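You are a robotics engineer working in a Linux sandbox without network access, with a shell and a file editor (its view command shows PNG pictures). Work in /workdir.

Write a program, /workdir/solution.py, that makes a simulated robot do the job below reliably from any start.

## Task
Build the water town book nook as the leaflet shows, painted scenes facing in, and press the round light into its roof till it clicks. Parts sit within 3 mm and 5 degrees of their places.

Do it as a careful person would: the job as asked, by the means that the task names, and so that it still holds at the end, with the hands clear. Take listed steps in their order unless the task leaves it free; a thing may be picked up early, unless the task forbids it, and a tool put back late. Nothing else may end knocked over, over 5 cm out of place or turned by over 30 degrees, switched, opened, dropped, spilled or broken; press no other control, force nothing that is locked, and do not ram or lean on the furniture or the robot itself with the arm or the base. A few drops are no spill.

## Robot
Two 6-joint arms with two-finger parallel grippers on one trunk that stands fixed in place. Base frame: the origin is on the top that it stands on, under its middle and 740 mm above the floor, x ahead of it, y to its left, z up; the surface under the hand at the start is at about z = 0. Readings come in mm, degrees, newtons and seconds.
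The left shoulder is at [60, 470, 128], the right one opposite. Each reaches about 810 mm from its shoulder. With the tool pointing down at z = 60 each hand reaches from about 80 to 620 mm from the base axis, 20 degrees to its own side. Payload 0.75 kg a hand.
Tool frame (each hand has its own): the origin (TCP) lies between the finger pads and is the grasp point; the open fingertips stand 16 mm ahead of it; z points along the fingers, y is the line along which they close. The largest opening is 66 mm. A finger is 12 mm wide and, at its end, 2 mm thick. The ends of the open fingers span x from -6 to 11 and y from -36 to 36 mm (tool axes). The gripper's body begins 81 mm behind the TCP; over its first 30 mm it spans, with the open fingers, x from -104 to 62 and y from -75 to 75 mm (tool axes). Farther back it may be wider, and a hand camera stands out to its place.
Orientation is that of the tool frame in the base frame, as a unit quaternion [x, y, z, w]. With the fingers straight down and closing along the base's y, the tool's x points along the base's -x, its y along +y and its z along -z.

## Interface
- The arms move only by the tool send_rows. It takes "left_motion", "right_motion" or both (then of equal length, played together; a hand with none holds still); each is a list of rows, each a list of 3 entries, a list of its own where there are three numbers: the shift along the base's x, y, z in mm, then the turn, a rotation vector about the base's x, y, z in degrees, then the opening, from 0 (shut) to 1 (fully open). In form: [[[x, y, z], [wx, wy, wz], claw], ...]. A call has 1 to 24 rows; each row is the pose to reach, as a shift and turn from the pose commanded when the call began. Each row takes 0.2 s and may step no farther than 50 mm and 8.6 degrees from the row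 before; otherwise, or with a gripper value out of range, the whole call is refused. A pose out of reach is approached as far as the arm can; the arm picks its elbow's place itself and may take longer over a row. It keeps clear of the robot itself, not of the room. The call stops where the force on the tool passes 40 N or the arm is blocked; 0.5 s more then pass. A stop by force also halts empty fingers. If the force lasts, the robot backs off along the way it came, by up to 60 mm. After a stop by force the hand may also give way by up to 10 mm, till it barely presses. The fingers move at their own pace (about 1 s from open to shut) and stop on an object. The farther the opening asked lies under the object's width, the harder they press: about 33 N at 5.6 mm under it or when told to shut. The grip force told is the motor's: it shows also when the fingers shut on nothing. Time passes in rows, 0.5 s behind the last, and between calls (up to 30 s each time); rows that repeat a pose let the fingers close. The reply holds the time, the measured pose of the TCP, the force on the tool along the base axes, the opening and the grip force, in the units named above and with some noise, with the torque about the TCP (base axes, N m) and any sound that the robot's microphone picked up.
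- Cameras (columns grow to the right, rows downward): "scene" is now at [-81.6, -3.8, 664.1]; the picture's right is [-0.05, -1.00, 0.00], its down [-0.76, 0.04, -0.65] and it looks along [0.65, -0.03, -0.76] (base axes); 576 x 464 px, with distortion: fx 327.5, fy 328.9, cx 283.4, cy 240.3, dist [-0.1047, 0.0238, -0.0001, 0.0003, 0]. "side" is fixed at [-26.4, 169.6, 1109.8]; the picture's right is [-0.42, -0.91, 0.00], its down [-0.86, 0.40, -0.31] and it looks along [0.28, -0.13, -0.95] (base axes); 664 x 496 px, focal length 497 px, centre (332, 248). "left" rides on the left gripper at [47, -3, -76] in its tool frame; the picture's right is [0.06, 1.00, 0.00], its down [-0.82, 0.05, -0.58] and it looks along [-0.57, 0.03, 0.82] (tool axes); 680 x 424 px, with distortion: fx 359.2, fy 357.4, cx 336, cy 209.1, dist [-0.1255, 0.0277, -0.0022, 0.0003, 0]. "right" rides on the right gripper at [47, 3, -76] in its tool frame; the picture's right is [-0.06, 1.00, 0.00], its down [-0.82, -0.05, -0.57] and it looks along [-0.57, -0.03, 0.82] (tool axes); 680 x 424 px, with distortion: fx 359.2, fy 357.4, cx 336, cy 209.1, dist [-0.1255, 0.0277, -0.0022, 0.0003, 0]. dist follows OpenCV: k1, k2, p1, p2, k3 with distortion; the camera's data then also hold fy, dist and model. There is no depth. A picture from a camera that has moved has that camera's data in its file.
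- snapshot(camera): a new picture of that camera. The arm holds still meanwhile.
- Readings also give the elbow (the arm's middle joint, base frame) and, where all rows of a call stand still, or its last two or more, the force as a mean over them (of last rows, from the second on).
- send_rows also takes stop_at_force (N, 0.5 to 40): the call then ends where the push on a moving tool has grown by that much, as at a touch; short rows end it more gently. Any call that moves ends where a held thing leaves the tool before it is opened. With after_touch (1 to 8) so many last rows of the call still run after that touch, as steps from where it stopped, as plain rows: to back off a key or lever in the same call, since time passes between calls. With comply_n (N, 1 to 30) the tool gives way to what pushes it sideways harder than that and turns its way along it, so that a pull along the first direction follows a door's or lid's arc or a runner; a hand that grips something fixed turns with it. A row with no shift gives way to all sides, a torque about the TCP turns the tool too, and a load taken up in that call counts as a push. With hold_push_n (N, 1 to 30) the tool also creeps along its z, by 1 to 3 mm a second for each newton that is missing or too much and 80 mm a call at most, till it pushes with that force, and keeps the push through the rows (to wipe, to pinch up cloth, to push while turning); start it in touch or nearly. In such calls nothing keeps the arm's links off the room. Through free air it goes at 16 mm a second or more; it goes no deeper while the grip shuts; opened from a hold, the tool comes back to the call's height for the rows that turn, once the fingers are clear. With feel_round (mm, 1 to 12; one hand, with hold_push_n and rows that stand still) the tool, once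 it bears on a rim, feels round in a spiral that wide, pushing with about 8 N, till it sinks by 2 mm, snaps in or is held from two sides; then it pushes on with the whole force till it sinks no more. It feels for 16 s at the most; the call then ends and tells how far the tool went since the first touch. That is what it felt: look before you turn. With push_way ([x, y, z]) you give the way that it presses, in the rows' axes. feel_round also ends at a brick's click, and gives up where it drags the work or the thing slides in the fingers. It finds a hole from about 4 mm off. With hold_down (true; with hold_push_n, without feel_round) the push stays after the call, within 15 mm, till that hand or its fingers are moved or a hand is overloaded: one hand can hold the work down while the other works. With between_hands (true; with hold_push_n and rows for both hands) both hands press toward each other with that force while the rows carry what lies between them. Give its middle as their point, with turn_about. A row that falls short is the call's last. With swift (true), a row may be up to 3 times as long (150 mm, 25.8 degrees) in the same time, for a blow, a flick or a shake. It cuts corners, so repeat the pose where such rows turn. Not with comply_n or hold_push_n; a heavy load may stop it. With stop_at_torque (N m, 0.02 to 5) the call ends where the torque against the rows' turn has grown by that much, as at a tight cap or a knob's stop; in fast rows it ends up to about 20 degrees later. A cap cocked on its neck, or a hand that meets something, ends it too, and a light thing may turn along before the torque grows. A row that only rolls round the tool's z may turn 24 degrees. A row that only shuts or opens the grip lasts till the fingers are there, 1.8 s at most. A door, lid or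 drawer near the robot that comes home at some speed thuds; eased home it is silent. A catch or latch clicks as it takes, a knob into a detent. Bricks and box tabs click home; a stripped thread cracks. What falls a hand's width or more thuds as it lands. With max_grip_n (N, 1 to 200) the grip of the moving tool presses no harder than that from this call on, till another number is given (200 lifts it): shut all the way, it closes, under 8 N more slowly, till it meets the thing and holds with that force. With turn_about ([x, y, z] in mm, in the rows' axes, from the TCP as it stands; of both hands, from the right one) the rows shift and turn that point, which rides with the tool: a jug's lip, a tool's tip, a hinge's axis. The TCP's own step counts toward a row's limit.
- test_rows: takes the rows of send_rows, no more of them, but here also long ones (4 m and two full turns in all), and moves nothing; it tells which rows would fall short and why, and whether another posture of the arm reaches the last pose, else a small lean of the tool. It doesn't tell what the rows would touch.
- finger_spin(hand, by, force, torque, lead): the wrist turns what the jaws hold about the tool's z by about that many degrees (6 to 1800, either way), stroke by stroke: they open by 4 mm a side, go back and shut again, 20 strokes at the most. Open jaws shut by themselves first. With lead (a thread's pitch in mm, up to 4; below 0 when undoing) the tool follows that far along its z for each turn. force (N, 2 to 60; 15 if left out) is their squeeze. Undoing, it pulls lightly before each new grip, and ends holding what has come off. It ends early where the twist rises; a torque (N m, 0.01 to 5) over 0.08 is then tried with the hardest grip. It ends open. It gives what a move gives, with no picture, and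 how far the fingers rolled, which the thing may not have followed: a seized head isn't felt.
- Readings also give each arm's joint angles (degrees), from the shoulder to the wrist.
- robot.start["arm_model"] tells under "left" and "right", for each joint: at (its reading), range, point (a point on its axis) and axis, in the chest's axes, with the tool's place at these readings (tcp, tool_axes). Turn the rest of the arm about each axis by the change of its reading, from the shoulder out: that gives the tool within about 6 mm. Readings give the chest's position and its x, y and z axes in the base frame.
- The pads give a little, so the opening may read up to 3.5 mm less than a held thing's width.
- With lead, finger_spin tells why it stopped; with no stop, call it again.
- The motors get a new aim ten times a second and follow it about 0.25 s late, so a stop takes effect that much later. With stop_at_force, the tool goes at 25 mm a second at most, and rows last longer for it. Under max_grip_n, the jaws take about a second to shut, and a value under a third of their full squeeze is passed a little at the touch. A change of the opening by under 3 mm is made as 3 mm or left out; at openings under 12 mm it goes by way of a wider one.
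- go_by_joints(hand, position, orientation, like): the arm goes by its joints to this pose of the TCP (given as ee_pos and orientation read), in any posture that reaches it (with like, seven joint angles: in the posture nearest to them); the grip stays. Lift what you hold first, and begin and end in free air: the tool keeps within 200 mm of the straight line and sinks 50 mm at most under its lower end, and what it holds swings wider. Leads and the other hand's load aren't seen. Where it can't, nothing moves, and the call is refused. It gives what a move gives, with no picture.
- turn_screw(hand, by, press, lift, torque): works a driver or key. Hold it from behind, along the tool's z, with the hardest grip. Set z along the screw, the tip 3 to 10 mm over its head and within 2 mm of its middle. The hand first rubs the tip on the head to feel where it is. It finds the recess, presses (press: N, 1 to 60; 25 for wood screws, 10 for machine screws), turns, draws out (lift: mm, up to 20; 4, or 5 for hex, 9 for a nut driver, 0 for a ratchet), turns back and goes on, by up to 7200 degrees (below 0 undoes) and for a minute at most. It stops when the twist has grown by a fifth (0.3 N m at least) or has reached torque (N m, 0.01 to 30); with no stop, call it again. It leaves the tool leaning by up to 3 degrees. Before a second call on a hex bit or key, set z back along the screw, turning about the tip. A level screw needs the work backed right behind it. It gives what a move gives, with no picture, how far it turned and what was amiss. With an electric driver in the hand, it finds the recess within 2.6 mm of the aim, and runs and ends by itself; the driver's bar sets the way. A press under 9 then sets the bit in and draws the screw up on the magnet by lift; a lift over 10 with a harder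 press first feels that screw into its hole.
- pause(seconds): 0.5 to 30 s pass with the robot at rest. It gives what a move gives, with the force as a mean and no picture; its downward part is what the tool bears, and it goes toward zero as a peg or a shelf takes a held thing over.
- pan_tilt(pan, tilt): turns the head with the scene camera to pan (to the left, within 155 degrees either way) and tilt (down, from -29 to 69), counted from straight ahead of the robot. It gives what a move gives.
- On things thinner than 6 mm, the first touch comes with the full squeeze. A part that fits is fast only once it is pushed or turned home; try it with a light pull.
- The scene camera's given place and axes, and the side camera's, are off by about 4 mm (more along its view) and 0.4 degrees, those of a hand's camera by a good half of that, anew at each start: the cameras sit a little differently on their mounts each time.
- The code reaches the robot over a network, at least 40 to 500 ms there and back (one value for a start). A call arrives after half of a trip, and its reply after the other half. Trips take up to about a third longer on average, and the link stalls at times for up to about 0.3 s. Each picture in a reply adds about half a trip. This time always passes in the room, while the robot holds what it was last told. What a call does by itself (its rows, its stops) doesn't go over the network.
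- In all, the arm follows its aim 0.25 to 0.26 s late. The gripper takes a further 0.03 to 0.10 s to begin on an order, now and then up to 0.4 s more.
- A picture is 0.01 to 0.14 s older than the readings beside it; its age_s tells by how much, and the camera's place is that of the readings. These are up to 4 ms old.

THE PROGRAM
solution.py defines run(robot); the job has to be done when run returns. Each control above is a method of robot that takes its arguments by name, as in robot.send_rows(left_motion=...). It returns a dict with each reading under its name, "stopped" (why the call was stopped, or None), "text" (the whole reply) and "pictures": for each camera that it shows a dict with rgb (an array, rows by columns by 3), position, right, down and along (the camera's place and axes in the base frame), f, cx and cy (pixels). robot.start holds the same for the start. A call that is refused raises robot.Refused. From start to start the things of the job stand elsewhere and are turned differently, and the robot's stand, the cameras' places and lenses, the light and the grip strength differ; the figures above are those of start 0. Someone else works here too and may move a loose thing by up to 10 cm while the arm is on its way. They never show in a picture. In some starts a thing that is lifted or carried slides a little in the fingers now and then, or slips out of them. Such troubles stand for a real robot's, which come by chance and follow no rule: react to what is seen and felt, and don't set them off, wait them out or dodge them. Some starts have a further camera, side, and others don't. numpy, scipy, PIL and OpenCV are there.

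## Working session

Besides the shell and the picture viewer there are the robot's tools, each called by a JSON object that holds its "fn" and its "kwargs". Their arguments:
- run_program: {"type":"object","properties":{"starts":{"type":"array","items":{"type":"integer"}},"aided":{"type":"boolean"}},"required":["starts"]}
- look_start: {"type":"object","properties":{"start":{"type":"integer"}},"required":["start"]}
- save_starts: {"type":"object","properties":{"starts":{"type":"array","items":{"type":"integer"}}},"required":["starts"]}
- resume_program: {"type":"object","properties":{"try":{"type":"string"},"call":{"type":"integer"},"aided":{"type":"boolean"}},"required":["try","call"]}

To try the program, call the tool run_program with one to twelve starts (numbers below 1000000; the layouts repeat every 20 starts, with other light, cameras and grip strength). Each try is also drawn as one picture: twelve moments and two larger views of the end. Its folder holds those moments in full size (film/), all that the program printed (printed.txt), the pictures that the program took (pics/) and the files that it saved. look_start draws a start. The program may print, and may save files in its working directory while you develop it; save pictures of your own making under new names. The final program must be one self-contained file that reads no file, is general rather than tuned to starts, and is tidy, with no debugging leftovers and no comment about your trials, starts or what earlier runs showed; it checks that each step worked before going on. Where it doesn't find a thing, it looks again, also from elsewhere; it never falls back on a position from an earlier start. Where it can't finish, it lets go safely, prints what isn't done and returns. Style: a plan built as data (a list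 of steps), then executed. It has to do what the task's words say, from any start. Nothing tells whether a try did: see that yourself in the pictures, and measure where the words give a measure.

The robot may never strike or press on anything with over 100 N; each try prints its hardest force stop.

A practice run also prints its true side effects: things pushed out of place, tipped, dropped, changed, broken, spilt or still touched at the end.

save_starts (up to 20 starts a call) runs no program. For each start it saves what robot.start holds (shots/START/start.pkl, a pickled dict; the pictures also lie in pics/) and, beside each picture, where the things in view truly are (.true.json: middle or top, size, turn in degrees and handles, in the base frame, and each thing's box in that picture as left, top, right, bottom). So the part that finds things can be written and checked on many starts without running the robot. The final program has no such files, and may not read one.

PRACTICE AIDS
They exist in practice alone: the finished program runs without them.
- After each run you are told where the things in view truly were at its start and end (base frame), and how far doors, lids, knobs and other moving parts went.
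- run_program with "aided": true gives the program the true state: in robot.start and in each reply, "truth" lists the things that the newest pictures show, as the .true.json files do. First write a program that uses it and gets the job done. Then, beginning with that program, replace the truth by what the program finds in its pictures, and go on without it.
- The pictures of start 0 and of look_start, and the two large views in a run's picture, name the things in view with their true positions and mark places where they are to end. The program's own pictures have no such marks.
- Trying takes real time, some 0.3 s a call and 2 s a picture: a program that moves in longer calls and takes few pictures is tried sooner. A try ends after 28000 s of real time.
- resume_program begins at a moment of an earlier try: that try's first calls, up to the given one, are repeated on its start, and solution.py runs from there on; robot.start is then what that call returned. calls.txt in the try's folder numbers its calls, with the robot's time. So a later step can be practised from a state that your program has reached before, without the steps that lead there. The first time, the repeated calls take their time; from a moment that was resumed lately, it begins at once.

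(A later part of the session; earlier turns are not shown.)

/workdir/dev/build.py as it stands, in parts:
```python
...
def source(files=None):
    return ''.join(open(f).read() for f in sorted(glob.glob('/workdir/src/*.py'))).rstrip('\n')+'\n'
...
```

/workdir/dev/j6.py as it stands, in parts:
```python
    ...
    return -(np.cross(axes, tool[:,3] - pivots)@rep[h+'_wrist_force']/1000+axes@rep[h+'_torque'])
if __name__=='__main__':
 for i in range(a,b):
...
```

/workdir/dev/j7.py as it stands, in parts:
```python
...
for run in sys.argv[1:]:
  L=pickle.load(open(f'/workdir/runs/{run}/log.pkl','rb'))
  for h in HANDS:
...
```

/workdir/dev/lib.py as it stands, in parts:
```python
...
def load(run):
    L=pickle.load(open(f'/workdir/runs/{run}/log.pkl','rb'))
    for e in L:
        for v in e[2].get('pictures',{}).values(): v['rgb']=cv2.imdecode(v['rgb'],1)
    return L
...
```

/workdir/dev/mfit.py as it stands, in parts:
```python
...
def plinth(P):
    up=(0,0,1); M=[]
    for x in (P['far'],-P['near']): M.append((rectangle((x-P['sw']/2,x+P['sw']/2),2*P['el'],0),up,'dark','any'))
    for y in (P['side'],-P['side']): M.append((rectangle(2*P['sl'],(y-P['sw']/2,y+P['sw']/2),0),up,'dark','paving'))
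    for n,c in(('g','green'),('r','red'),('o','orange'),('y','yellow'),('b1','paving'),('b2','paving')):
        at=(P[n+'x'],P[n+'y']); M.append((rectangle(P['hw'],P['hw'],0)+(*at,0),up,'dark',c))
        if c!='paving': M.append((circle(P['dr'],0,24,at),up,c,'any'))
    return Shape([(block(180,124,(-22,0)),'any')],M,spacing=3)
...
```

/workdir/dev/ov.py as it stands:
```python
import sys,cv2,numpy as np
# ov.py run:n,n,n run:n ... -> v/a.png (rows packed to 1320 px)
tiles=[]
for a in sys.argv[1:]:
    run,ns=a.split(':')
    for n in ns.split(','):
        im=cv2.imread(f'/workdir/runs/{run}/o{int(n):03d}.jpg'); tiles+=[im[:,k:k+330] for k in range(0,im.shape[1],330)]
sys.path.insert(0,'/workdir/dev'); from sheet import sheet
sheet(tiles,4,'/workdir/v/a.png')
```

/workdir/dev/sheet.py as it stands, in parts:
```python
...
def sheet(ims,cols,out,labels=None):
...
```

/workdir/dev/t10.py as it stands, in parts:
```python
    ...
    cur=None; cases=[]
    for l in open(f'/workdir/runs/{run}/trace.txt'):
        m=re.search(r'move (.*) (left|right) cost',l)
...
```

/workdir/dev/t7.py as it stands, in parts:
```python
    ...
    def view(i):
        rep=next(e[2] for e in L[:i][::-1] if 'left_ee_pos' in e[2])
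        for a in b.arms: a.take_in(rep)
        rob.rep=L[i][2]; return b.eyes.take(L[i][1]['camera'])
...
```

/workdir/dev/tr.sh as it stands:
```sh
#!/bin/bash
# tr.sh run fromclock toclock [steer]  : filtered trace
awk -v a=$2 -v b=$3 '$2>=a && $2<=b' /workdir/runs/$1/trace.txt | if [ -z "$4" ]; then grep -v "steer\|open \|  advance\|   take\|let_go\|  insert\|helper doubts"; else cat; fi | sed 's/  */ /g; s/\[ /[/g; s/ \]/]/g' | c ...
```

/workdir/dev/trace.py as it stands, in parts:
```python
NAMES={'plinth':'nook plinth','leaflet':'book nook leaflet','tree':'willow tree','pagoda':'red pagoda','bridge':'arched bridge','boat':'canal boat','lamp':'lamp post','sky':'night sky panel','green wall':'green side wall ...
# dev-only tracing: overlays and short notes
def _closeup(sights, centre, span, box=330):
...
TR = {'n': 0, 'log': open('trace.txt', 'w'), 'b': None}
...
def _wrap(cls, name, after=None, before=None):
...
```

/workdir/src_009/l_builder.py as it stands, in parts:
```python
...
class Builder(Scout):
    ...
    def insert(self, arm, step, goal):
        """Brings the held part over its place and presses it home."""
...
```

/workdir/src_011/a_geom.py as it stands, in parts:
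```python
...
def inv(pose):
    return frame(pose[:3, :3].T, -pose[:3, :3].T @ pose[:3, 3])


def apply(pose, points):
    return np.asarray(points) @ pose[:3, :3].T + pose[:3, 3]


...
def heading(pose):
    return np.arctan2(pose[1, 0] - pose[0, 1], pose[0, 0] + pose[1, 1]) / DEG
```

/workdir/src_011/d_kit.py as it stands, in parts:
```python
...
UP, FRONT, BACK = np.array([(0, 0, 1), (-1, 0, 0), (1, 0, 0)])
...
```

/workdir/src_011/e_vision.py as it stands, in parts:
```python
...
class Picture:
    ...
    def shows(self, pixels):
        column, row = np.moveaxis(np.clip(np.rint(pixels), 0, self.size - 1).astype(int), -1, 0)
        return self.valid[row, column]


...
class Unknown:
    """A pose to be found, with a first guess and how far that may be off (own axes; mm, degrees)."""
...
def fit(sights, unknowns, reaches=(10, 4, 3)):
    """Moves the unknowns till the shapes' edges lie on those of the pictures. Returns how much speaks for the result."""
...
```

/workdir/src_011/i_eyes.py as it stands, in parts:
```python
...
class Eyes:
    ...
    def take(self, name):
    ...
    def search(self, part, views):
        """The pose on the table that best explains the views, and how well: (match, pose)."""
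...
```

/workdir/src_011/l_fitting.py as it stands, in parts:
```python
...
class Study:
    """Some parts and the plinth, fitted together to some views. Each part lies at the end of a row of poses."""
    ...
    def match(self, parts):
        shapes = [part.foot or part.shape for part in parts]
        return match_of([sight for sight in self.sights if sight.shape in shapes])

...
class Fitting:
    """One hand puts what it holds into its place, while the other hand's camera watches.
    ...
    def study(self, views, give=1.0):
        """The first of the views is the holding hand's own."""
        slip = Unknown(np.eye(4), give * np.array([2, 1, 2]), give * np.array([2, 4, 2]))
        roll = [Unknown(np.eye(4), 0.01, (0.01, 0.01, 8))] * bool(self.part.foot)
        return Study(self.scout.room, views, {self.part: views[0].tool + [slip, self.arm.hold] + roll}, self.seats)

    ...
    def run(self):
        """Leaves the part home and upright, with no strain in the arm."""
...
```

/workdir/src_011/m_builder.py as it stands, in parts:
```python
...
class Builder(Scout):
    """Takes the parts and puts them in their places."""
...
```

View /workdir/v/a.png

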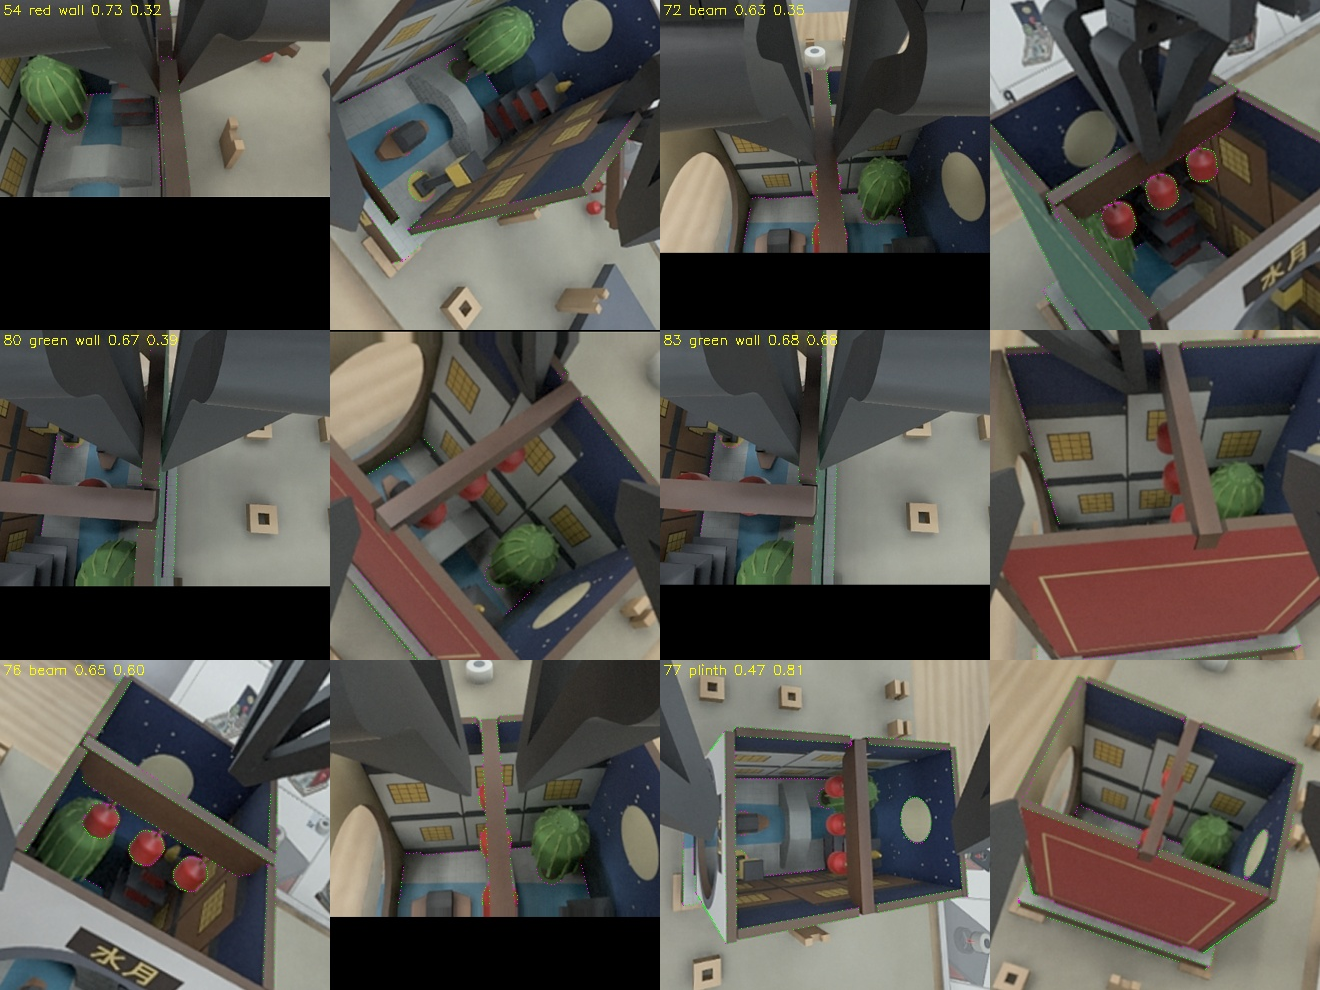

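```bash
cd /workdir && cat > dev/sum.py <<'E'
# sum.py RUN...: one line per move: first-study slip, dives, troubles
import sys,re,glob
for d in sorted(sum([glob.glob('/workdir/runs/%s*'%a) for a in sys.argv[1:]],[])):
    out=[];cur=None
    for l in open(d+'/trace.txt'):
        t=l.split()[1]; s=re.sub(r'\s+',' ',l[12:]).strip().replace('[ ','[').replace(' ]',']')
        if s.startswith('move'):
            m=re.match(r'move (.*) (left|right) cost (\S+) lean (\d+) (.*)',s); out.append(' | %s %s:%s%s%s'%(t.split('.')[0],m[1][:3],m[2][0],m[4],'' if m[5]=='final' else '>')); cur=True
        elif s.startswith('study') and cur and 'slip [' in s:
            a,b=re.search(r'slip \[(.*?)\] \[(.*?)\]',s).groups(); a,b=[sum(float(x)**2 for x in v.split())**.5 for v in (a,b)]; cur=False
            if a>5 or b>4: out.append(' slip%.0f/%.0f'%(a,b))
        elif s.startswith('DIVE'): out.append('+' if 'True' in s else '-')
        elif s.startswith('TROUBLE'): out.append(' [%s %s]'%(t.split('.')[0],s[11:70]))
        elif s.startswith('CHECK') and 'placed' not in s: out.append(' {%s}'%s[6:].split(' loose')[0])
        elif s.startswith(('true_up','FAILED')): out.append(' <%s>'%s)
    print(d.split('/')[-1],''.join(out),'\n')
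E
python dev/sum.py 011
```

```text
011_start1  | 172 tre:l70+ | 264 pag:l30 slip5/8+ | 370 bri:r10+ | 457 boa:l20+ | 550 lam:r20+ | 633 sky:l30---+ | 763 gre:l10+ | 852 red:r10 [912 dive the cameras do not make out the held red wall] | 1023 red:r10+ | 1123 gat:l20+ | 1213 bea:r10 slip7/1 [1275 dive the cameras do not make out the held beam] | 1312 bea:r10 {green wall} | 1375 gre:l20 [1404 run the cameras do not make out the held green wall] | 1435 gre:l20--+ | 1560 roo:r10----+ | 1692 lig:l20+ 

011_start2  | 198 tre:r80> | 275 tre:r60+ | 377 pag:r30+ | 471 bri:r10+ | 567 boa:r0+ | 663 lam:r20+ | 752 sky:l30+ | 843 gre:l10+ | 943 red:r10 slip6/3+ | 1028 gat:l10 [1072 run the cameras do not make out the held gate]+ {gate} | 1147 gat:r10 | 1208 bea:r10+ | 1316 roo:r10+ | 1404 lig:l20 slip1/4+ 

011_start5  | 199 tre:l90> [207 locate the tree is not where it was] | 249 tre:l110> | 309 tre:r50+ | 400 pag:l30+ | 487 bri:r10+ | 582 boa:l10+ | 670 lam:r20+ | 750 sky:l30+ | 847 gre:l10+ | 937 red:r10--+ | 1067 gat:l20+ | 1182 bea:r10+ {sky} | 1286 sky:r20+ | 1367 roo:r10 [1399 run the cameras do not make out the held roof] | 1448 roo:r10+ | 1526 lig:l30+ 

011_start6  | 257 tre:l90> | 338 tre:l50+ | 431 pag:l30+ | 517 bri:r10+ | 606 boa:l10+ | 687 lam:r20+ | 764 sky:l30+ | 858 gre:l10+ | 939 red:r10--+ | 1046 gat:l20+ | 1147 bea:r10+ {sky} | 1239 sky:r20 | 1294 roo:r10+ | 1368 lig:l30+ 

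011_start7  | 189 tre:l100> | 271 tre:r70+ | 362 pag:l30+ | 460 bri:r0+ | 543 boa:l10+ | 638 lam:r20+ | 726 sky:l30+ | 825 gre:l10-+ | 929 red:r10+ | 1005 gat:l20+ | 1110 bea:r10+ {sky} | 1209 sky:r20-+ | 1300 roo:r10+ | 1380 lig:l30+ 

011_start8  | 219 tre:l90> | 298 tre:r60+ | 389 pag:l20 slip6/3+ [484 check the pagoda is not to be seen in its place] [636 find_again the pagoda is not to be found] [773 find_again the pagoda is not to be found] [897 find_again the pagoda is not to be found] [1040 find_again the pagoda is not to be found] [1195 find_again the pagoda is not to be found] [1306 find_again the pagoda is not to be found] <FAILED pagoda> | 1316 bri:r10+ | 1403 boa:l10-+ | 1512 lam:l10+ | 1608 sky:l20---- [1794 dive the left arm cannot go straight there] [1795 run the left arm finds no free way] [1797 run the left arm finds no free way] [1798 run the left arm finds no free way] [1799 run the left arm finds no free way] [1801 run the left arm finds no free way] [1802 run the left arm finds no free way] 
```

```bash
cd /workdir && dev/tr.sh 011_start5 985 1045 s | grep -v helper; echo; dev/tr.sh 011_start6 975 1030 s| grep -v helper; echo; dev/tr.sh 011_start1 680 750 s| grep -v helper
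```

```text
 495 985.3 study o61 [0.65 0.59] tip [-0.7 -1. 16.5] [-0. -0.5 0.2] ERR [-0.5 0. -0.5] 0 slip [0.3 0.3 -0.] [0.1 0.3 -0.] cam [1.3, 0.3, 0.8]
 496 987.0 steer r [0.2 0.5 -0.5] [0. 0.5 -0.2] -> [-0.4 -0.3 -0.7] [-0.1 0.5 -0.2] F [0.9 0.3 -0.4]
 497 988.2 steer r [0. 0.2 -5.7] [-0.1 0.5 -0.2] -> [-0.4 -0.9 -0.5] [0.1 0.4 0.2] F [-0.1 -2. 3.9]
 498 990.2 bear 6 moved [2.6 -1.3 -0.7] [-0.1 -0.2 -0.2] F [1.7 0.8 9.8] w 4.3
 499 992.0 bear 8 moved [-4.6 -3.7 -10.6] [-0.9 1. 0.1] F [0.2 -0.6 0.8] w 4.6
 500 993.4 steer r [1.6 4.1 -0.1] [1.1 -0.4 0.3] -> [0.8 0.8 0.1] [0.6 -0.3 0.2] F [-1.7 -1.6 -1.2]
 501 994.6 steer r [0.8 0.8 0.1] [0.6 -0.3 0.2] -> [0.8 0.8 0.1] [0.6 -0.3 0.2] F [-0.3 -1.3 -1.4]
 502 996.5 bear 7 moved [0.8 0. -0.3] [-0. -0.1 0.] F [-1.5 -0.4 9.9] w 4.3
 505 997.5 study o62 [0.66 0.65] tip [1.6 -7.8 1.1] [-3.3 -0.5 -0.2] ERR [-0.2 -3.1 1.] -0 slip [0.2 0.6 -1.9] [2.7 -0.7 -0.4] cam [0.6, 0.9]
 506 1000.0 DIVE red wall 0 False q3 73
 507 1001.6 steer r [-1.9 7.9 -3.9] [3.4 0.5 0.4] -> [0.1 1.7 0.6] [0.3 -0.1 0.2] F [6. 9.2 2.9]
 508 1002.8 steer r [0.1 1.7 0.6] [0.3 -0.1 0.2] -> [-0.3 1. 0.6] [0.2 0. 0.] F [1.7 1.8 0.7]
 509 1004.0 steer r [-0.3 1. 0.6] [0.2 0. 0.] -> [-0.3 0.7 0.6] [0.1 0. 0.] F [2.7 3.5 0.9]
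 510 1005.3 steer r [-0.3 0.7 0.6] [0.1 0. 0.] -> [-0.3 0.7 0.6] [0.1 0. 0.] F [1.6 2.7 1.3]
 511 1006.5 steer r [0.1 1.2 -4.4] [0.1 0. 0.] -> [0.2 -1.2 -4.4] [-0.3 0. -0.] F [-0.4 -0.1 7.5]
 512 1008.3 bear 6 moved [-1.1 -1.2 -0.5] [-0.2 0.1 -0.] F [-0.3 0. 9.5] w 4.3
 513 1009.7 DIVE red wall 0 False q3 76
 514 1010.9 steer r [1.1 0. -2.1] [0.2 -0.2 -0.1] -> [-1.2 -0.7 -1.6] [0.1 0.1 0.2] F [0. -1.3 2.9]
 515 1012.1 steer r [-1.2 -0.7 -1.6] [0.1 0.1 0.2] -> [1.3 0.8 1.7] [0.5 -0.4 0.1] F [-1.1 -1.7 0.5]
 516 1013.4 steer r [1.3 0.8 1.7] [0.5 -0.4 0.1] -> [1.2 0.9 1.6] [0.5 -0.4 -0.] F [0.2 -1.8 -4.5]
 517 1014.6 steer r [1.2 0.9 1.6] [0.5 -0.4 -0.] -> [0.7 -0.6 1.2] [0.3 -0.3 -0.] F [2.5 2.7 -1.4]
 524 1028.4 study o63 [0.66 0.62] tip [-1.5 6.4 17.5] [2.1 0.2 -0.4] ERR [-1.1 0.5 -0.5] -0 slip [0.3 0.8 0.4] [-2.2 0.3 0.6] cam [1.4, 1.0, 0.8]
 525 1030.4 steer r [1. -6.9 -1.5] [-2.1 -0.2 0.4] -> [-0.7 -1.6 -1.1] [-1.2 0.1 0.1] F [-1.6 -2.4 -0.5]
 526 1031.7 steer r [-0.7 -1.6 -1.1] [-1.2 0.1 0.1] -> [-0.1 0. 0.7] [-0.8 -0.1 0.] F [-1.3 -1.8 0.3]
 527 1032.9 steer r [-0.1 0. 0.7] [-0.8 -0.1 0.] -> [-0.2 1.2 0.7] [-0.6 -0.1 -0.1] F [-1.2 -2.6 -1.3]
 528 1034.1 steer r [-0.2 1.2 0.7] [-0.6 -0.1 -0.1] -> [-0.2 1.2 0.6] [-0.6 -0.1 -0.1] F [-0.3 -1.3 -1.8]
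 529 1035.3 steer r [0.3 1.7 -4.4] [-0.6 -0.1 -0.1] -> [0.2 -0.9 -0.9] [-0.7 -0.2 -0.1] F [-1.1 -3. 1.4]
 530 1037.1 bear 6 moved [-1.4 -2.7 -6.6] [-0.7 0.4 0.1] F [-0.2 1.5 4.1] w 4.3
 531 1038.7 steer r [1.6 1.8 -5.2] [-0.1 -0.6 -0.2] -> [0.3 0. -1.6] [-0.1 -0.5 -0.2] F [-2.4 -2. 1.6]
 532 1040.0 steer r [0.3 0. -1.6] [-0.1 -0.5 -0.2] -> [0.2 -0.2 -1.4] [-0.1 -0.5 -0.2] F [-1.2 -1.8 1.7]
 533 1041.8 bear 7 moved [-1.7 -0. -1.9] [-0.1 0.2 0.1] F [-1.7 -1.8 7.9] w 4.3
 536 1042.8 study o64 [0.8 0.44] tip [0.7 -0.1 0.1] [-0.1 -0.1 0.1] ERR [-0.5 0.1 0.1] 0 slip [-0.6 0.3 -1.2] [0. -0.8 0.2] cam [0.6, 0.9]
 536 1042.8 DIVE red wall 0 True q3 77

 475 983.2 study o57 [0.69 0.56] tip [-1.2 -0.5 17.3] [-0.2 -0.1 0.1] ERR [-0.3 -1.3 -0.7] 0 slip [-0.1 0.1 -0.4] [0.3 0. -0.] cam [0.8, 0.8, 0.3]
 476 984.9 steer r [0.7 0. -1.3] [0.2 0.1 -0.1] -> [-0.9 -1.6 -0.3] [0.1 0.3 -0.1] F [-1. -2.3 -0.1]
 477 986.0 steer r [-0.9 -1.6 -0.3] [0.1 0.3 -0.1] -> [1.1 1.1 0.] [0.4 -0. -0.1] F [-1.3 -0.9 -1.3]
 478 987.2 steer r [1.1 1.1 0.] [0.4 -0. -0.1] -> [-1.4 -0.2 -0.3] [0.2 0.3 -0.1] F [0.4 0. -0.5]
 479 988.4 steer r [-1.4 -0.2 -0.3] [0.2 0.3 -0.1] -> [0.6 -1.2 0.] [0.1 -0. -0.1] F [2.3 4.5 -0.1]
 480 989.6 steer r [1.1 -0.7 -5.] [0.1 -0. -0.1] -> [0.6 -1. -3.] [0.2 -0. -0.1] F [-2.4 -3.3 4.3]
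 481 991.4 bear 6 moved [-0.1 -0.4 -0.1] [-0.1 0. 0.1] F [-1.2 -0.3 9.2] w 4.6
 482 992.8 DIVE red wall 0 False q3 74
 483 994.0 steer r [0.8 0.1 -3.5] [0.5 -0.2 -0.3] -> [0.9 1.6 1.4] [1.2 -0.4 -0.1] F [-3.9 -7.3 -3.3]
 484 995.1 steer r [0.9 1.6 1.4] [1.2 -0.4 -0.1] -> [-0. 0.4 1.] [0.9 -0.2 0.2] F [3.9 4.3 -2.9]
 485 996.4 steer r [-0. 0.4 1.] [0.9 -0.2 0.2] -> [-0. 0.4 0.7] [0.9 -0.2 0.2] F [2.9 4. -1.8]
 486 997.5 steer r [-0. 0.4 0.7] [0.9 -0.2 0.2] -> [0.7 -0.7 0.6] [0.7 -0.3 0.1] F [0.1 -1.1 -2.4]
 487 998.8 steer r [1.1 -0.2 -4.4] [0.7 -0.3 0.1] -> [-0.3 -0.6 -3.3] [-0.2 0.4 0.] F [4.6 7.6 4.1]
 488 1000.5 bear 6 moved [0.8 -1.1 -0.3] [-0.1 -0.1 -0.1] F [-1. -1.4 6.] w 4.6
 489 1001.9 DIVE red wall 0 False q3 75
 490 1003.1 steer r [-2.3 -0.1 -3.3] [-0. 0.7 -0.2] -> [0.3 -1.1 -1.5] [-0.1 0.1 0.1] F [-1.9 -2.8 0.]
 491 1004.3 steer r [0.3 -1.1 -1.5] [-0.1 0.1 0.1] -> [0.7 -0.8 -0.2] [0. -0. 0.1] F [-2.8 -3.6 -2.1]
 497 1014.2 study o58 [0.64 0.5] tip [-2.3 0.8 18.1] [0.3 0.5 -0.2] ERR [-0.5 -0.6 0.1] -0 slip [-0.9 0.2 -0.3] [-0.4 0.6 0.1] cam [0.7, 0.8, 0.6]
 498 1015.8 steer r [1.8 -1.3 -2.1] [-0.3 -0.5 0.2] -> [0.5 1. -0.] [0.3 -0.5 0.2] F [-2.6 -5.4 -1.1]
 499 1017.0 steer r [0.5 1. -0.] [0.3 -0.5 0.2] -> [0.1 0.9 -0.1] [0.3 -0.4 -0.1] F [-3.4 -5.2 -4.4]
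 500 1018.2 steer r [0.1 0.9 -0.1] [0.3 -0.4 -0.1] -> [-2. -2.3 -0.3] [-0.2 -0.1 -0.3] F [1. 1.7 -0.5]
 501 1019.4 steer r [-2. -2.3 -0.3] [-0.2 -0.1 -0.3] -> [-1.9 0.4 -0.4] [0.2 -0.1 0.1] F [2.4 1.1 -0.9]
 502 1020.6 steer r [-1.5 0.8 -5.4] [0.2 -0.1 0.1] -> [-1.6 -1.9 -3.4] [-0.2 -0.2 0.1] F [0. -0.4 3.2]
 503 1022.4 bear 6 moved [-3. -3.6 -7.1] [-0.8 0.6 0.1] F [-1.3 -0.6 1.7] w 4.6
 504 1023.8 steer r [1.4 1.7 -7.4] [0.6 -0.8 0.] -> [0.8 0.6 -0.4] [-0.2 -0.3 -0.1] F [5.7 8.8 1.4]
 505 1025.0 steer r [0.8 0.6 -0.4] [-0.2 -0.3 -0.1] -> [0.1 0.6 -0.5] [-0.2 -0.2 -0.1] F [1.5 1.2 -0.9]
 506 1026.8 bear 7 moved [0.2 0.6 -0.2] [0.1 -0. 0.] F [1.5 4.3 11.8] w 4.6
 509 1027.9 study o59 [0.76 0.58] tip [0.4 -0.2 -0.] [0.2 0.1 0.] ERR [-0.5 -0.5 -0.] 0 slip [-0.6 0.1 -0.] [0.1 -0.2 0.1] cam [0.7, 0.3]
 509 1027.9 DIVE red wall 0 True q3 78
 510 1030.0 bear 0 moved [-0. -0.1 0.1] [-0. 0. -0.] F [-0.8 0.8 -1.1] w 4.6
 510 1030.0 let_go

 338 684.2 study o40 [0.78 0.82] tip [1. -0.2 19.] [-0.4 0.2 -0.] ERR [-0.6 1.3 -1.] -0 slip [-0.5 0.3 0.8] [-0.1 -0.2 -0.1] cam [0.5, 0.9, 1.0]
 339 686.1 steer l [-0.6 0.2 -3.] [0.4 -0.2 0.] -> [0.7 -1. 0.8] [-0.1 -0.6 0.1] F [-10.6 11.5 -5.9]
 340 687.4 steer l [0.7 -1. 0.8] [-0.1 -0.6 0.1] -> [-1.7 1.4 -2.3] [0.4 -0.2 0.] F [-1.9 3.3 -1.4]
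 341 688.6 steer l [-1.7 1.4 -2.3] [0.4 -0.2 0.] -> [-0.1 2.2 -2.2] [0.4 -0.5 0.1] F [-7. 8. -3.]
 342 689.9 steer l [-0.1 2.2 -2.2] [0.4 -0.5 0.1] -> [-0.4 0.2 -1.9] [0.1 -0.4 0.2] F [-3.6 4.6 -4.4]
 343 691.1 steer l [-0.9 0.2 -6.9] [0.1 -0.4 0.2] -> [-2.2 1. -3.7] [0.1 -0.3 -0.] F [4. -5.1 1.3]
 344 693.1 bear 6 moved [-0.8 0.1 -1.5] [-0. 0.1 -0.4] F [3.2 -4.5 9.7] w 4.0
 345 694.6 DIVE sky 0 False q3 44
 346 696.0 steer l [-2. 1.2 -6.5] [0.2 -0.2 0.1] -> [-1.5 0.9 0.3] [0. -0.4 -0.] F [4.5 -6.6 2.3]
 347 697.3 steer l [-1.5 0.9 0.3] [0. -0.4 -0.] -> [-0.5 -0.2 -0.3] [-0.1 -0.6 0.1] F [3.4 -3.8 -0.8]
 348 698.5 steer l [-1. -0.2 -5.3] [-0.1 -0.6 0.1] -> [-1.2 0.7 -2.] [0. -0.6 0.1] F [1.7 -3.2 0.8]
 349 700.3 bear 6 moved [-1.6 -0.1 -0.1] [-0.1 0.2 -0.1] F [-4.7 5.3 4.6] w 4.0
 350 701.8 DIVE sky 0 False q3 44
 351 703.0 steer l [0.4 1.2 -4.9] [0.2 -0.6 0.] -> [-0.4 1. -3.9] [0.1 -0.5 -0.] F [-2.6 4.1 -0.5]
 352 704.2 steer l [-0.4 1. -3.9] [0.1 -0.5 -0.] -> [-1.2 2.3 -3.4] [0.4 -0.4 -0.1] F [3.3 -3.3 3.9]
 353 705.4 steer l [-1.2 2.3 -3.4] [0.4 -0.4 -0.1] -> [-0.8 -0.2 -1.4] [-0.2 -0.5 -0.1] F [-4.2 4.4 -1.1]
 360 719.4 study o41 [0.83 0.79] tip [1.7 -0.2 18.9] [0.3 0.6 0.1] ERR [-0.6 0.4 0.9] 0 slip [1.3 0.2 -0.5] [0.1 0.1 0.] cam [0.8, 2.2, 2.1]
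 361 721.1 steer l [-1.2 0.2 -2.9] [-0.3 -0.6 -0.1] -> [-0.3 -1.3 2.] [-0. -0.2 0.1] F [8.1 -8.4 0.3]
 362 722.4 steer l [-0.3 -1.3 2.] [-0. -0.2 0.1] -> [0.2 -0.6 -1.5] [0.1 -0.2 0.2] F [-3.3 3.2 -5.4]
 363 723.6 steer l [0.2 -0.6 -1.5] [0.1 -0.2 0.2] -> [-0.4 0.1 1.9] [0. -0.3 0.1] F [-9.4 12.4 -5.7]
 364 724.8 steer l [-0.4 0.1 1.9] [0. -0.3 0.1] -> [0.1 0.7 -4.5] [0.2 -0.2 0.4] F [-4.3 4.6 -4.7]
 365 726.2 steer l [-0.4 0.7 -9.5] [0.2 -0.2 0.4] -> [-2. 2.9 -5.1] [0.6 -0.2 -0.1] F [3.9 -3.4 1.4]
 366 728.1 bear 6 moved [-0.8 -1.1 -1.5] [-0.2 0.2 0.] F [-2. 1.8 4.3] w 4.0
 367 729.5 DIVE sky 0 False q3 45
 368 731.1 steer l [-2.4 6.7 -7.5] [1.1 -0.1 -0.2] -> [-1. -0.2 -1.2] [-0.4 -0.5 -0.] F [-10.3 11.9 -4.8]
 369 732.4 steer l [-1. -0.2 -1.2] [-0.4 -0.5 -0.] -> [-3.3 3.6 -5.1] [0.3 -0.1 0.] F [6.9 -8.1 2.6]
 370 733.8 steer l [-3.3 3.6 -5.1] [0.3 -0.1 0.] -> [-1.1 1.8 -2.4] [0.6 -0.1 0.1] F [11.7 -13.5 3.5]
 371 735.0 steer l [-1.1 1.8 -2.4] [0.6 -0.1 0.1] -> [0.8 -0.7 -0.2] [0.1 -0.4 0.3] F [-10.2 11.3 -4.8]
 372 736.3 steer l [0.3 -0.7 -5.2] [0.1 -0.4 0.3] -> [-0.9 0.8 -1.6] [-0. -0.5 0.4] F [-10.4 12.8 -4.5]
 373 738.1 bear 6 moved [-2.1 2.8 -9.6] [0.9 0.6 0.1] F [-2.2 2.5 0.] w 4.0
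 374 739.3 steer l [1.2 -2. -3.] [-0.9 -1.1 0.3] -> [-2. 0.2 -0.6] [0.3 -0. -0.4] F [10.9 -11.8 1.8]
 375 740.6 steer l [-2. 0.2 -0.6] [0.3 -0. -0.4] -> [-1. 0.9 -0.9] [0.4 -0.1 0.1] F [2. -3.3 -0.4]
 376 742.4 bear 7 moved [-1.3 0.6 -0.5] [0.1 0.1 0.1] F [-0.6 0.6 8.4] w 4.0
 379 743.5 study o42 [0.83 0.82] tip [-0.2 -0.6 0.5] [-0.1 0.2 -0.1] ERR [0. -0.4 0.5] -0 slip [0.5 0.1 0.5] [0.1 -0.2 0.1] cam [0.4, 1.9]
 379 743.5 DIVE sky 0 True q3 51
 380 745.8 bear 0 moved [1.2 -0.5 2.2] [-0.1 -0. 0.2] F [-1.2 0.4 -1.2] w 4.0
 380 745.8 let_go
 381 747.2 open l 15 -> 15.0
 382 749.9 check
```

```bash
cd /workdir && dev/tr.sh 011_start2 1055 1200 | grep -v "bear\|locate"; echo; dev/tr.sh 011_start5 1385 1402; dev/tr.sh 011_start5 170 215; dev/tr.sh 011_start7 1209 1300 | grep -v "bear\|locate"
```

```text
 502 1070.9 helper az -140 el 65 d 266
 505 1072.1 study o62 [0.72 0.31] tip [-15.2 -4.3 34.6] [-0.7 2.4 -1.8] ERR [-2.7 -0.4 0.5] -3 slip [-0.7 2.1 1.6] [2.8 -0.7 1.6] cam [0.7, 0.9]
 505 1072.1 TROUBLE in run the cameras do not make out the held gate
 505 1072.1 recover
 509 1083.9 helper az -129 el 53 d 241
 512 1085.2 study o63 [0.64 0.52] tip [-5.5 0.4 30.9] [0.4 -0.5 0.3] ERR [-0.3 -0.2 0.8] -1 slip [-1. 0.5 1.3] [-0.6 -0.1 -0.1] cam [0.5, 0.9]
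 519 1103.0 helper az -178 el 27 d 183
 521 1103.0 study o64 [0.58 0.59] tip [-1.2 0.1 18.8] [0.1 -0.4 0.1] ERR [0.3 -0. -0.2] -1 slip [-0.8 0.1 0.3] [0.1 0.2 -0.4] cam [0.5, 1.3, 1.6]
 532 1117.7 study o65 [0.5 0.49] tip [0.3 0.1 -0.6] [0.3 -0.1 0.4] ERR [0.2 -0.3 -0.6] 0 slip [-0.6 0. -0.1] [0.1 -1.2 -0.3] cam [0.8, 1.1]
 532 1117.7 DIVE gate 0 True q3 54
 535 1125.0 check
 538 1126.2 study o66 [0.53 0.5] tip [-0.1 0. -2.6] [0.3 0.1 0.6] ERR [0. -0.4 -2.6] -0 slip [0.8 -1.5 -3.8] [-0.2 0. 0.2] cam [0.7, 0.6]
 538 1126.2 CHECK gate loose [-0.1 0. -2.6] [0.3 0.1 0.6]
 542 1147.4 move gate right cost 1.5 lean 10 final
 553 1170.4 helper az 124 el 58 d 281
 556 1171.7 study o69 [0.72 0.49] tip [-0.4 -0.2 0.8] [0.3 -0.2 0.6] ERR [0.3 0.4 0.8] -0 slip [1.2 0.2 -0.3] [0.2 -1.1 -0.1] cam [0.4, 1.0]
 560 1180.4 check
 563 1181.7 study o70 [0.72 0.5] tip [-0.2 0.5 -0.1] [0.2 0. 0.] ERR [-0.1 0.2 -0.1] 0 slip [-0.7 -0.4 -1.] [-0.2 0.3 0.2] cam [1.2, 0.5]
 563 1181.7 CHECK gate placed [-0.2 0.5 -0.1] [0.2 0. 0.]
 563 1181.7 inspect

 722 1398.5 helper az 104 el 29 d 237
 725 1399.6 study o88 [0.91 0.35] tip [-0.1 0.5 29.8] [0.4 0.2 -0.] ERR [-0.4 0.5 0.8] -0 slip [-0.2 -0.6 -0.3] [0. 0. -0.1] cam [1.1, 0.6] lean [0.4, 0.0, 0.0, -1.0]
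 725 1399.6 TROUBLE in run the cameras do not make out the held roof
 725 1399.6 recover
 726 1401.3 lay_down
 65 193.6 locate o1 0.59 [-0.7 -0.2 -0.4] [0.4 0.4 -0.]
 65 193.6 locate o2 0.52 [-1.4 -0.3 -0.1] [-0.2 1.6 0.]
 65 193.6 roll o3 7.5
 66 199.5 move tree left cost 5.9 lean 90 [342. 277. 27.]
 68 207.1 locate o4 0.0 [0. 0. 0.] [0. 0. 0.]
 68 207.1 TROUBLE in locate the tree is not where it was
 68 207.1 recover
 68 207.1 find_again
 603 1209.5 move sky right cost 1.9 lean 20 final
 616 1237.3 helper az 56 el 56 d 297
 619 1238.5 study o76 [0.85 0.56] tip [5.8 -2.2 31.7] [-1.4 0.6 0.1] ERR [-0.4 -0.2 -0.3] 0 slip [-0.1 0.2 0.4] [0.7 -1.4 0.1] cam [0.4, 1.0]
 628 1254.8 helper az 134 el 33 d 281
 630 1254.8 study o77 [0.77 0.56] tip [1.7 -0.6 19.8] [-0.7 0.7 0.1] ERR [-0.4 -0.6 -0.3] 0 slip [-0.2 0.3 0.1] [-0. -0.2 -0.] cam [0.4, 0.9, 0.5]
 634 1261.1 DIVE sky 0 False q3 60
 647 1277.1 study o78 [0.8 0.55] tip [-0.7 0.4 0.2] [0.4 0.1 0.] ERR [-0.6 -0.2 0.2] 0 slip [-0.2 -0.5 -0.3] [-0.4 0.2 -0.1] cam [0.6, 0.3]
 647 1277.1 DIVE sky 0 True q3 65
 650 1283.6 check
 653 1284.7 study o79 [0.92 0.59] tip [-0. -0.3 0.1] [0.2 0.1 -0.1] ERR [0.1 0.4 0.1] -0 slip [-0.3 -0.7 -0.2] [-0.2 0.1 -0.] cam [0.4, 0.4]
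 653 1284.7 CHECK sky placed [-0. -0.3 0.1] [0.2 0.1 -0.1]
```

```bash
cd /workdir && python dev/ov.py 011_start5:62,88,2,4 011_start2:62,65,66
```

```text
(no output)
```

View /workdir/v/a.png

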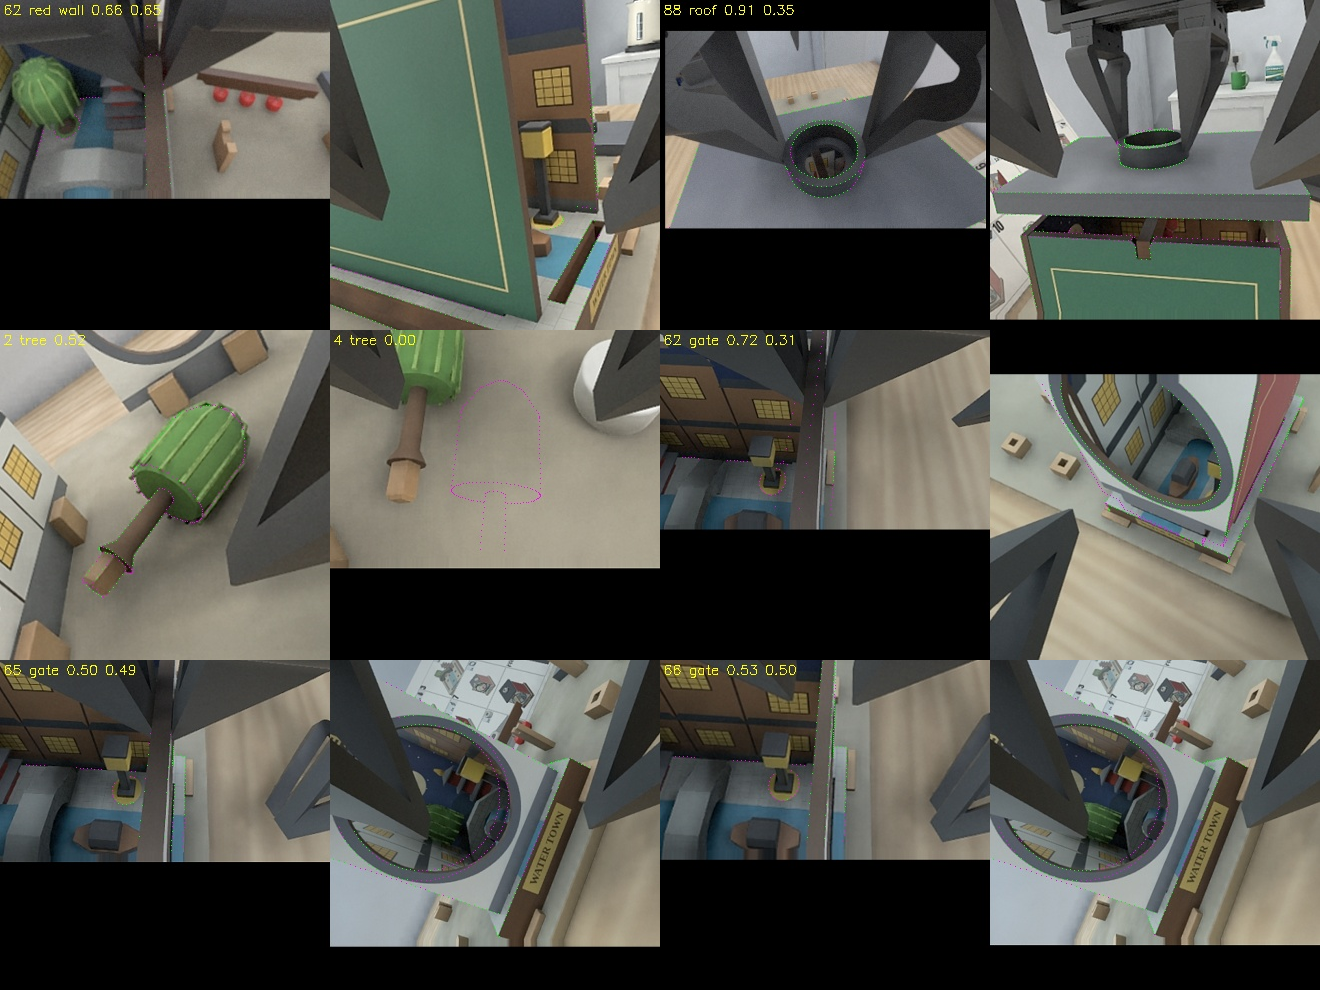

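```bash
cd /workdir && cat >> dev/trace.py <<'E'
# dump of all studies, for offline refitting
def _state(b):
    return {'gains': dict(b.eyes.gains), 'parts': {n: (p.pose, p.state) for n, p in b.room.parts.items()},
            'arms': {a.hand: dict(values=a.calibration.values, spread=a.calibration.spread, read=a.read, opening=a.opening, load=a.load and a.load.name, hold=a.hold) for a in b.arms}}
TR['studies'] = []
def _took(e, view, name): view.dump = (len(TR['b'].robot.log) - 1, name, _state(TR['b']))
_wrap(Eyes, 'take', _took)
def _made(st, r, room, views, links, seats): st.dump = dict(views=[getattr(v, 'dump', None) for v in views], part=[p.name for p in links], seats=[s.name for s in seats], state=_state(TR['b']))
_wrap(Study, '__init__', _made)
def _fitted(st, r, reaches=(9, 4, 3)):
    T = {t['name']: t for e in TR['b'].robot.log[-3:] for t in e[2].get('truth', [])}
    TR['studies'].append(dict(st.dump, reaches=reaches, n=TR['n'], truth=T)); pickle.dump(TR['studies'], open('studies.pkl', 'wb'))
_wrap(Study, 'fit', _fitted)
E
cat > dev/replay.py <<'E'
# replay.py SRC RUN: replays a log with that source (writes to /tmp/replay/RUN)
import sys,glob,os,pickle,cv2
src,run_=sys.argv[1:3]; L=pickle.load(open(f'/workdir/runs/{run_}/log.pkl','rb'))
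os.makedirs('/tmp/replay/'+run_,exist_ok=True); os.chdir('/tmp/replay/'+run_)
exec(''.join(open(f).read() for f in sorted(glob.glob(f'/workdir/{src}/*.py'))+['/workdir/dev/%s.py'%n for n in ('rec','trace','e2')]))
def unpack(r): return dict(r,pictures={k:dict(v,rgb=cv2.imdecode(v['rgb'],1)) for k,v in r.get('pictures',{}).items()})
class Replay:
    class Refused(Exception): pass
    def __init__(s): s.start=unpack(L[0][2]); s.log=L[:1]; s.clock=0
    def __getattr__(s,name):
        def call(**kw):
            e=L[len(s.log)]
            if e[0]!=name: raise SystemExit('diverged at %d %s %s'%(len(s.log),name,e[0]))
            s.log=L[:len(s.log)+1]; s.clock=e[2].get('clock',s.clock); return unpack(e[2])
        return call
run(Replay()); print('replayed')
E
export OMP_NUM_THREADS=1 OPENBLAS_NUM_THREADS=1; (for s in 1 2 5; do python dev/replay.py src_011 011_start$s 2>&1 | tail -1; done > /tmp/r1.txt &); for s in 6 7 8; do python dev/replay.py src_011 011_start$s 2>&1 | tail -1; done; sleep 20; cat /tmp/r1.txt; ls -la /tmp/replay/*/studies.pkl
```

```text
replayed
replayed
numpy.linalg.LinAlgError: SVD did not converge
replayed
replayed
replayed
-rw-r--r-- 1 agent agent 252403 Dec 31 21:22 /tmp/replay/011_start1/studies.pkl
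-rw-r--r-- 1 agent agent 209655 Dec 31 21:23 /tmp/replay/011_start2/studies.pkl
-rw-r--r-- 1 agent agent 229929 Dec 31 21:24 /tmp/replay/011_start5/studies.pkl
-rw-r--r-- 1 agent agent 210552 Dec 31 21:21 /tmp/replay/011_start6/studies.pkl
-rw-r--r-- 1 agent agent 214189 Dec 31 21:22 /tmp/replay/011_start7/studies.pkl
-rw-r--r-- 1 agent agent 101225 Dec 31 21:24 /tmp/replay/011_start8/studies.pkl
```

```bash
cd /workdir && cp /tmp/replay/011_start1/studies.pkl runs/011_start1/ && for s in 2 5 6 7 8; do cp /tmp/replay/011_start$s/studies.pkl runs/011_start$s/; done; cat > dev/refit.py <<'E'
# refit.py RUN[:n,n].. : refits dumped studies with the present source
import sys,glob,os,pickle,types
sys.path.insert(0,'/workdir/dev'); import build
exec(build.source()); np.set_printoptions(suppress=True,linewidth=200,precision=2)
_t=open('/workdir/dev/trace.py').read(); exec(_t[:_t.index("TR = {")])
def unpack(r): return dict(r,pictures={k:dict(v,rgb=cv2.imdecode(v['rgb'],1)) for k,v in r.get('pictures',{}).items()})
def restore(b,S):
    b.eyes.gains=dict(S['gains'])
    for n,(p,s) in S['parts'].items(): b.room.parts[n].pose,b.room.parts[n].state=p,s
    for a in b.arms:
        d=S['arms'][a.hand]; a.calibration.values,a.calibration.spread=d['values'],d['spread']; a.read,a.opening,a.hold=d['read'],d['opening'],d['hold']; a.load=d['load'] and b.room.parts[d['load']]
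def studies(run,only=None):
    L=pickle.load(open(f'/workdir/runs/{run}/log.pkl','rb')); rob=types.SimpleNamespace(start=L[0][2]); b=Builder(rob)
    for D in pickle.load(open(f'/workdir/runs/{run}/studies.pkl','rb')):
        if only and not only(D): continue
        views=[]
        for i,name,S in D['views']:
            restore(b,S); rob.snapshot=lambda camera: unpack(L[i][2]); views.append(b.eyes.take(name))
        restore(b,D['state']); yield b,views,D
def redo(b,views,D):
    seats=[b.room.parts[n] for n in D['seats']]; part=b.room.parts[D['part'][0]] if D['part'] else b.plinth
    if part.state=='held':
        f=Fitting(b,views[0].arm,seats,None); st=f.study(views,2.5 if D['reaches'][0]>20 else 1); kind='FS'[D['reaches'][0]<20] if len(views)==2 else 'T'
    elif D['part']: st=Study(b.room,views,{part:[part.pose,Unknown(np.eye(4),(1.5,1.5,4),2)]},seats); kind='C'
    else: st=Study(b.room,views,{},seats); kind='I'
    st.fit(D['reaches']); return st,part,kind
def err(st,part,T):
    t,p=T.get(NAMES[part.name]),T.get('nook plinth')
    if not(t and p): return np.zeros(4)
    mine=inv(st.plinth.pose)@st.pose(part)
    return np.r_[apply(mine,part.shape.middle)-np.array(t['centre'])+p['centre']+(0,0,11),0 if part.name=='light' else (heading(mine)-t['yaw']+p['yaw']+45)%90-45]
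if __name__=='__main__':
    rows=[];ims=[]
    for a in sys.argv[1:]:
        run,_,ns=a.partition(':')
        for d in sorted(glob.glob(f'/workdir/runs/{run}*')):
            d=d.split('/')[-1]
            for b,views,D in studies(d,ns and (lambda D:str(D['n']) in ns.split(',') or ns in D['part'])):
                st,part,kind=redo(b,views,D); e=err(st,part,D['truth']); m=[st.match([part]),st.match([st.plinth]+st.seats)]
                rows.append((part.name,kind,*m,*e))
                if ns or not st.shows(part) or min(m)<.42 or np.abs(e[:2]).max()>1.9 or abs(e[2])>2.4: print(d,D['n'],part.name,kind,np.round(m,2),e.round(1),'' if st.shows(part) else 'NOT SHOWN')
                if ns:
                    pose=st.pose(part); c=(apply(pose,part.tip)+apply(pose,part.shape.middle))/2+100*UP*(part is st.plinth)
                    ims+=[_closeup([s for s in st.sights if s.picture is v.picture],c,60+1.7*part.shape.radius,440) for v in views]
    for n in dict.fromkeys(r[0] for r in rows):
        A=np.array([r[2:] for r in rows if r[0]==n]); print('%-11s'%n,len(A),'match',A[:,:2].mean(0),'min',A[:,:2].min(0),'rms',np.sqrt((A[:,2:]**2).mean(0)))
    if ims: from sheet import sheet; sheet(ims[:9],3,'/workdir/v/a.png')
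E
export OMP_NUM_THREADS=1 OPENBLAS_NUM_THREADS=1; time python dev/refit.py 011
```

```text
011_start1 29 boat S [0.37 0.75] [ 0.  -0.2 -1.4  0.1] 
011_start1 54 red wall S [0.73 0.32] [-0.3  0.7  0.5 -0.1] NOT SHOWN
011_start1 66 gate C [0.73 0.54] [-1.5 -1.8 -5.9 -0.8] 
011_start1 72 beam S [0.63 0.35] [-0.   0.5  0.  -0. ] NOT SHOWN
011_start1 80 green wall F [0.67 0.39] [ 0.1  2.   0.7 -0.1] NOT SHOWN
011_start1 83 green wall F [0.68 0.68] [-0.1  3.1  0.3 -0.2] 
011_start1 86 green wall S [0.76 0.6 ] [-2.1  1.1 -0.8 -0.1] 
011_start2 34 boat S [0.41 0.7 ] [-0.6  0.5 -2.   1.3] 
011_start2 62 gate F [0.72 0.31] [-2.7 -0.4  0.5 -2.8] NOT SHOWN
011_start2 65 gate S [0.5  0.49] [ 0.1 -0.4 -2.9  0.3] 
011_start2 66 gate C [0.53 0.5 ] [ 0.  -0.4 -2.6 -0.4] 
011_start5 62 red wall S [0.66 0.65] [-0.2 -3.1  1.  -0.2] 
011_start5 68 gate F [0.42 0.55] [-0.9  0.5 -0.1  0.1] 
011_start5 88 roof F [0.91 0.35] [-0.4  0.5  0.8 -0. ] NOT SHOWN
011_start6 20 pagoda F [0.64 0.86] [-0.5  2.9 -1.7  0.2] 
011_start6 21 pagoda T [0.51 0.82] [-0.8  3.  -2.2  0.2] 
011_start6 22 pagoda S [0.58 0.8 ] [-0.6  1.2 -2.8  0.3] 
011_start6 63 gate F [0.39 0.48] [  0.3  -1.8 -10.5   0.4] 
011_start8 20 pagoda F [0.63 0.82] [ 1.  -0.6  2.9 -0.4] 
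011_start8 23 pagoda C [0.05 0.7 ] [ -5.7  31.2  26.6 -13.1] NOT SHOWN
011_start8 45 sky T [0.45 0.58] [-2.4  3.6 -0.6 -0.3] 
011_start8 46 sky T [0.33 0.72] [-0.3  4.8  0.9 -0.7] NOT SHOWN
011_start8 48 sky T [0.31 0.69] [-0.6  6.7 -1.1  0. ] NOT SHOWN
tree        24 match [0.65 0.8 ] min [0.48 0.73] rms [0.51 0.55 0.68 2.74]
pagoda      24 match [0.64 0.82] min [0.05 0.7 ] rms [1.25 6.47 5.61 2.72]
bridge      24 match [0.77 0.75] min [0.67 0.61] rms [0.52 0.49 0.35 0.19]
boat        24 match [0.52 0.75] min [0.37 0.6 ] rms [0.57 0.41 0.97 0.42]
lamp        24 match [0.69 0.79] min [0.62 0.54] rms [0.36 0.48 0.38 0.42]
sky         36 match [0.78 0.71] min [0.31 0.46] rms [0.65 1.58 0.65 0.22]
green wall  26 match [0.78 0.7 ] min [0.67 0.39] rms [0.76 0.95 0.43 0.19]
red wall    26 match [0.73 0.56] min [0.64 0.32] rms [0.51 0.8  0.45 0.14]
gate        23 match [0.61 0.54] min [0.39 0.31] rms [0.79 0.66 2.67 0.68]
plinth      11 match [0.6  0.79] min [0.47 0.74] rms [0. 0. 0. 0.]
beam        21 match [0.68 0.57] min [0.63 0.35] rms [0.6  0.53 0.34 0.2 ]
roof        24 match [0.91 0.71] min [0.89 0.35] rms [0.7  0.43 0.5  0.16]
light       25 match [0.91 0.87] min [0.74 0.83] rms [0.45 0.42 0.47 0.  ]
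real	0m41.189s
user	0m42.612s
sys	0m1.004s
```

```bash
cd /workdir && export OMP_NUM_THREADS=1; python dev/refit.py 011_start6:63,21 011_start1:66 011_start5:68 | head -5
```

```text
011_start6 21 pagoda T [0.51 0.83] [-0.8  2.9 -2.1  0.1] 
011_start6 63 gate F [0.37 0.48] [ -0.3  -2.  -10.    0.4] 
011_start1 66 gate C [0.59 0.53] [-0.3 -0.6  0.3  0.1] 
011_start5 68 gate F [0.41 0.55] [-1.   0.5 -0.1  0.1] 
pagoda      1 match [0.51 0.83] min [0.51 0.83] rms [0.84 2.95 2.14 0.14]
```

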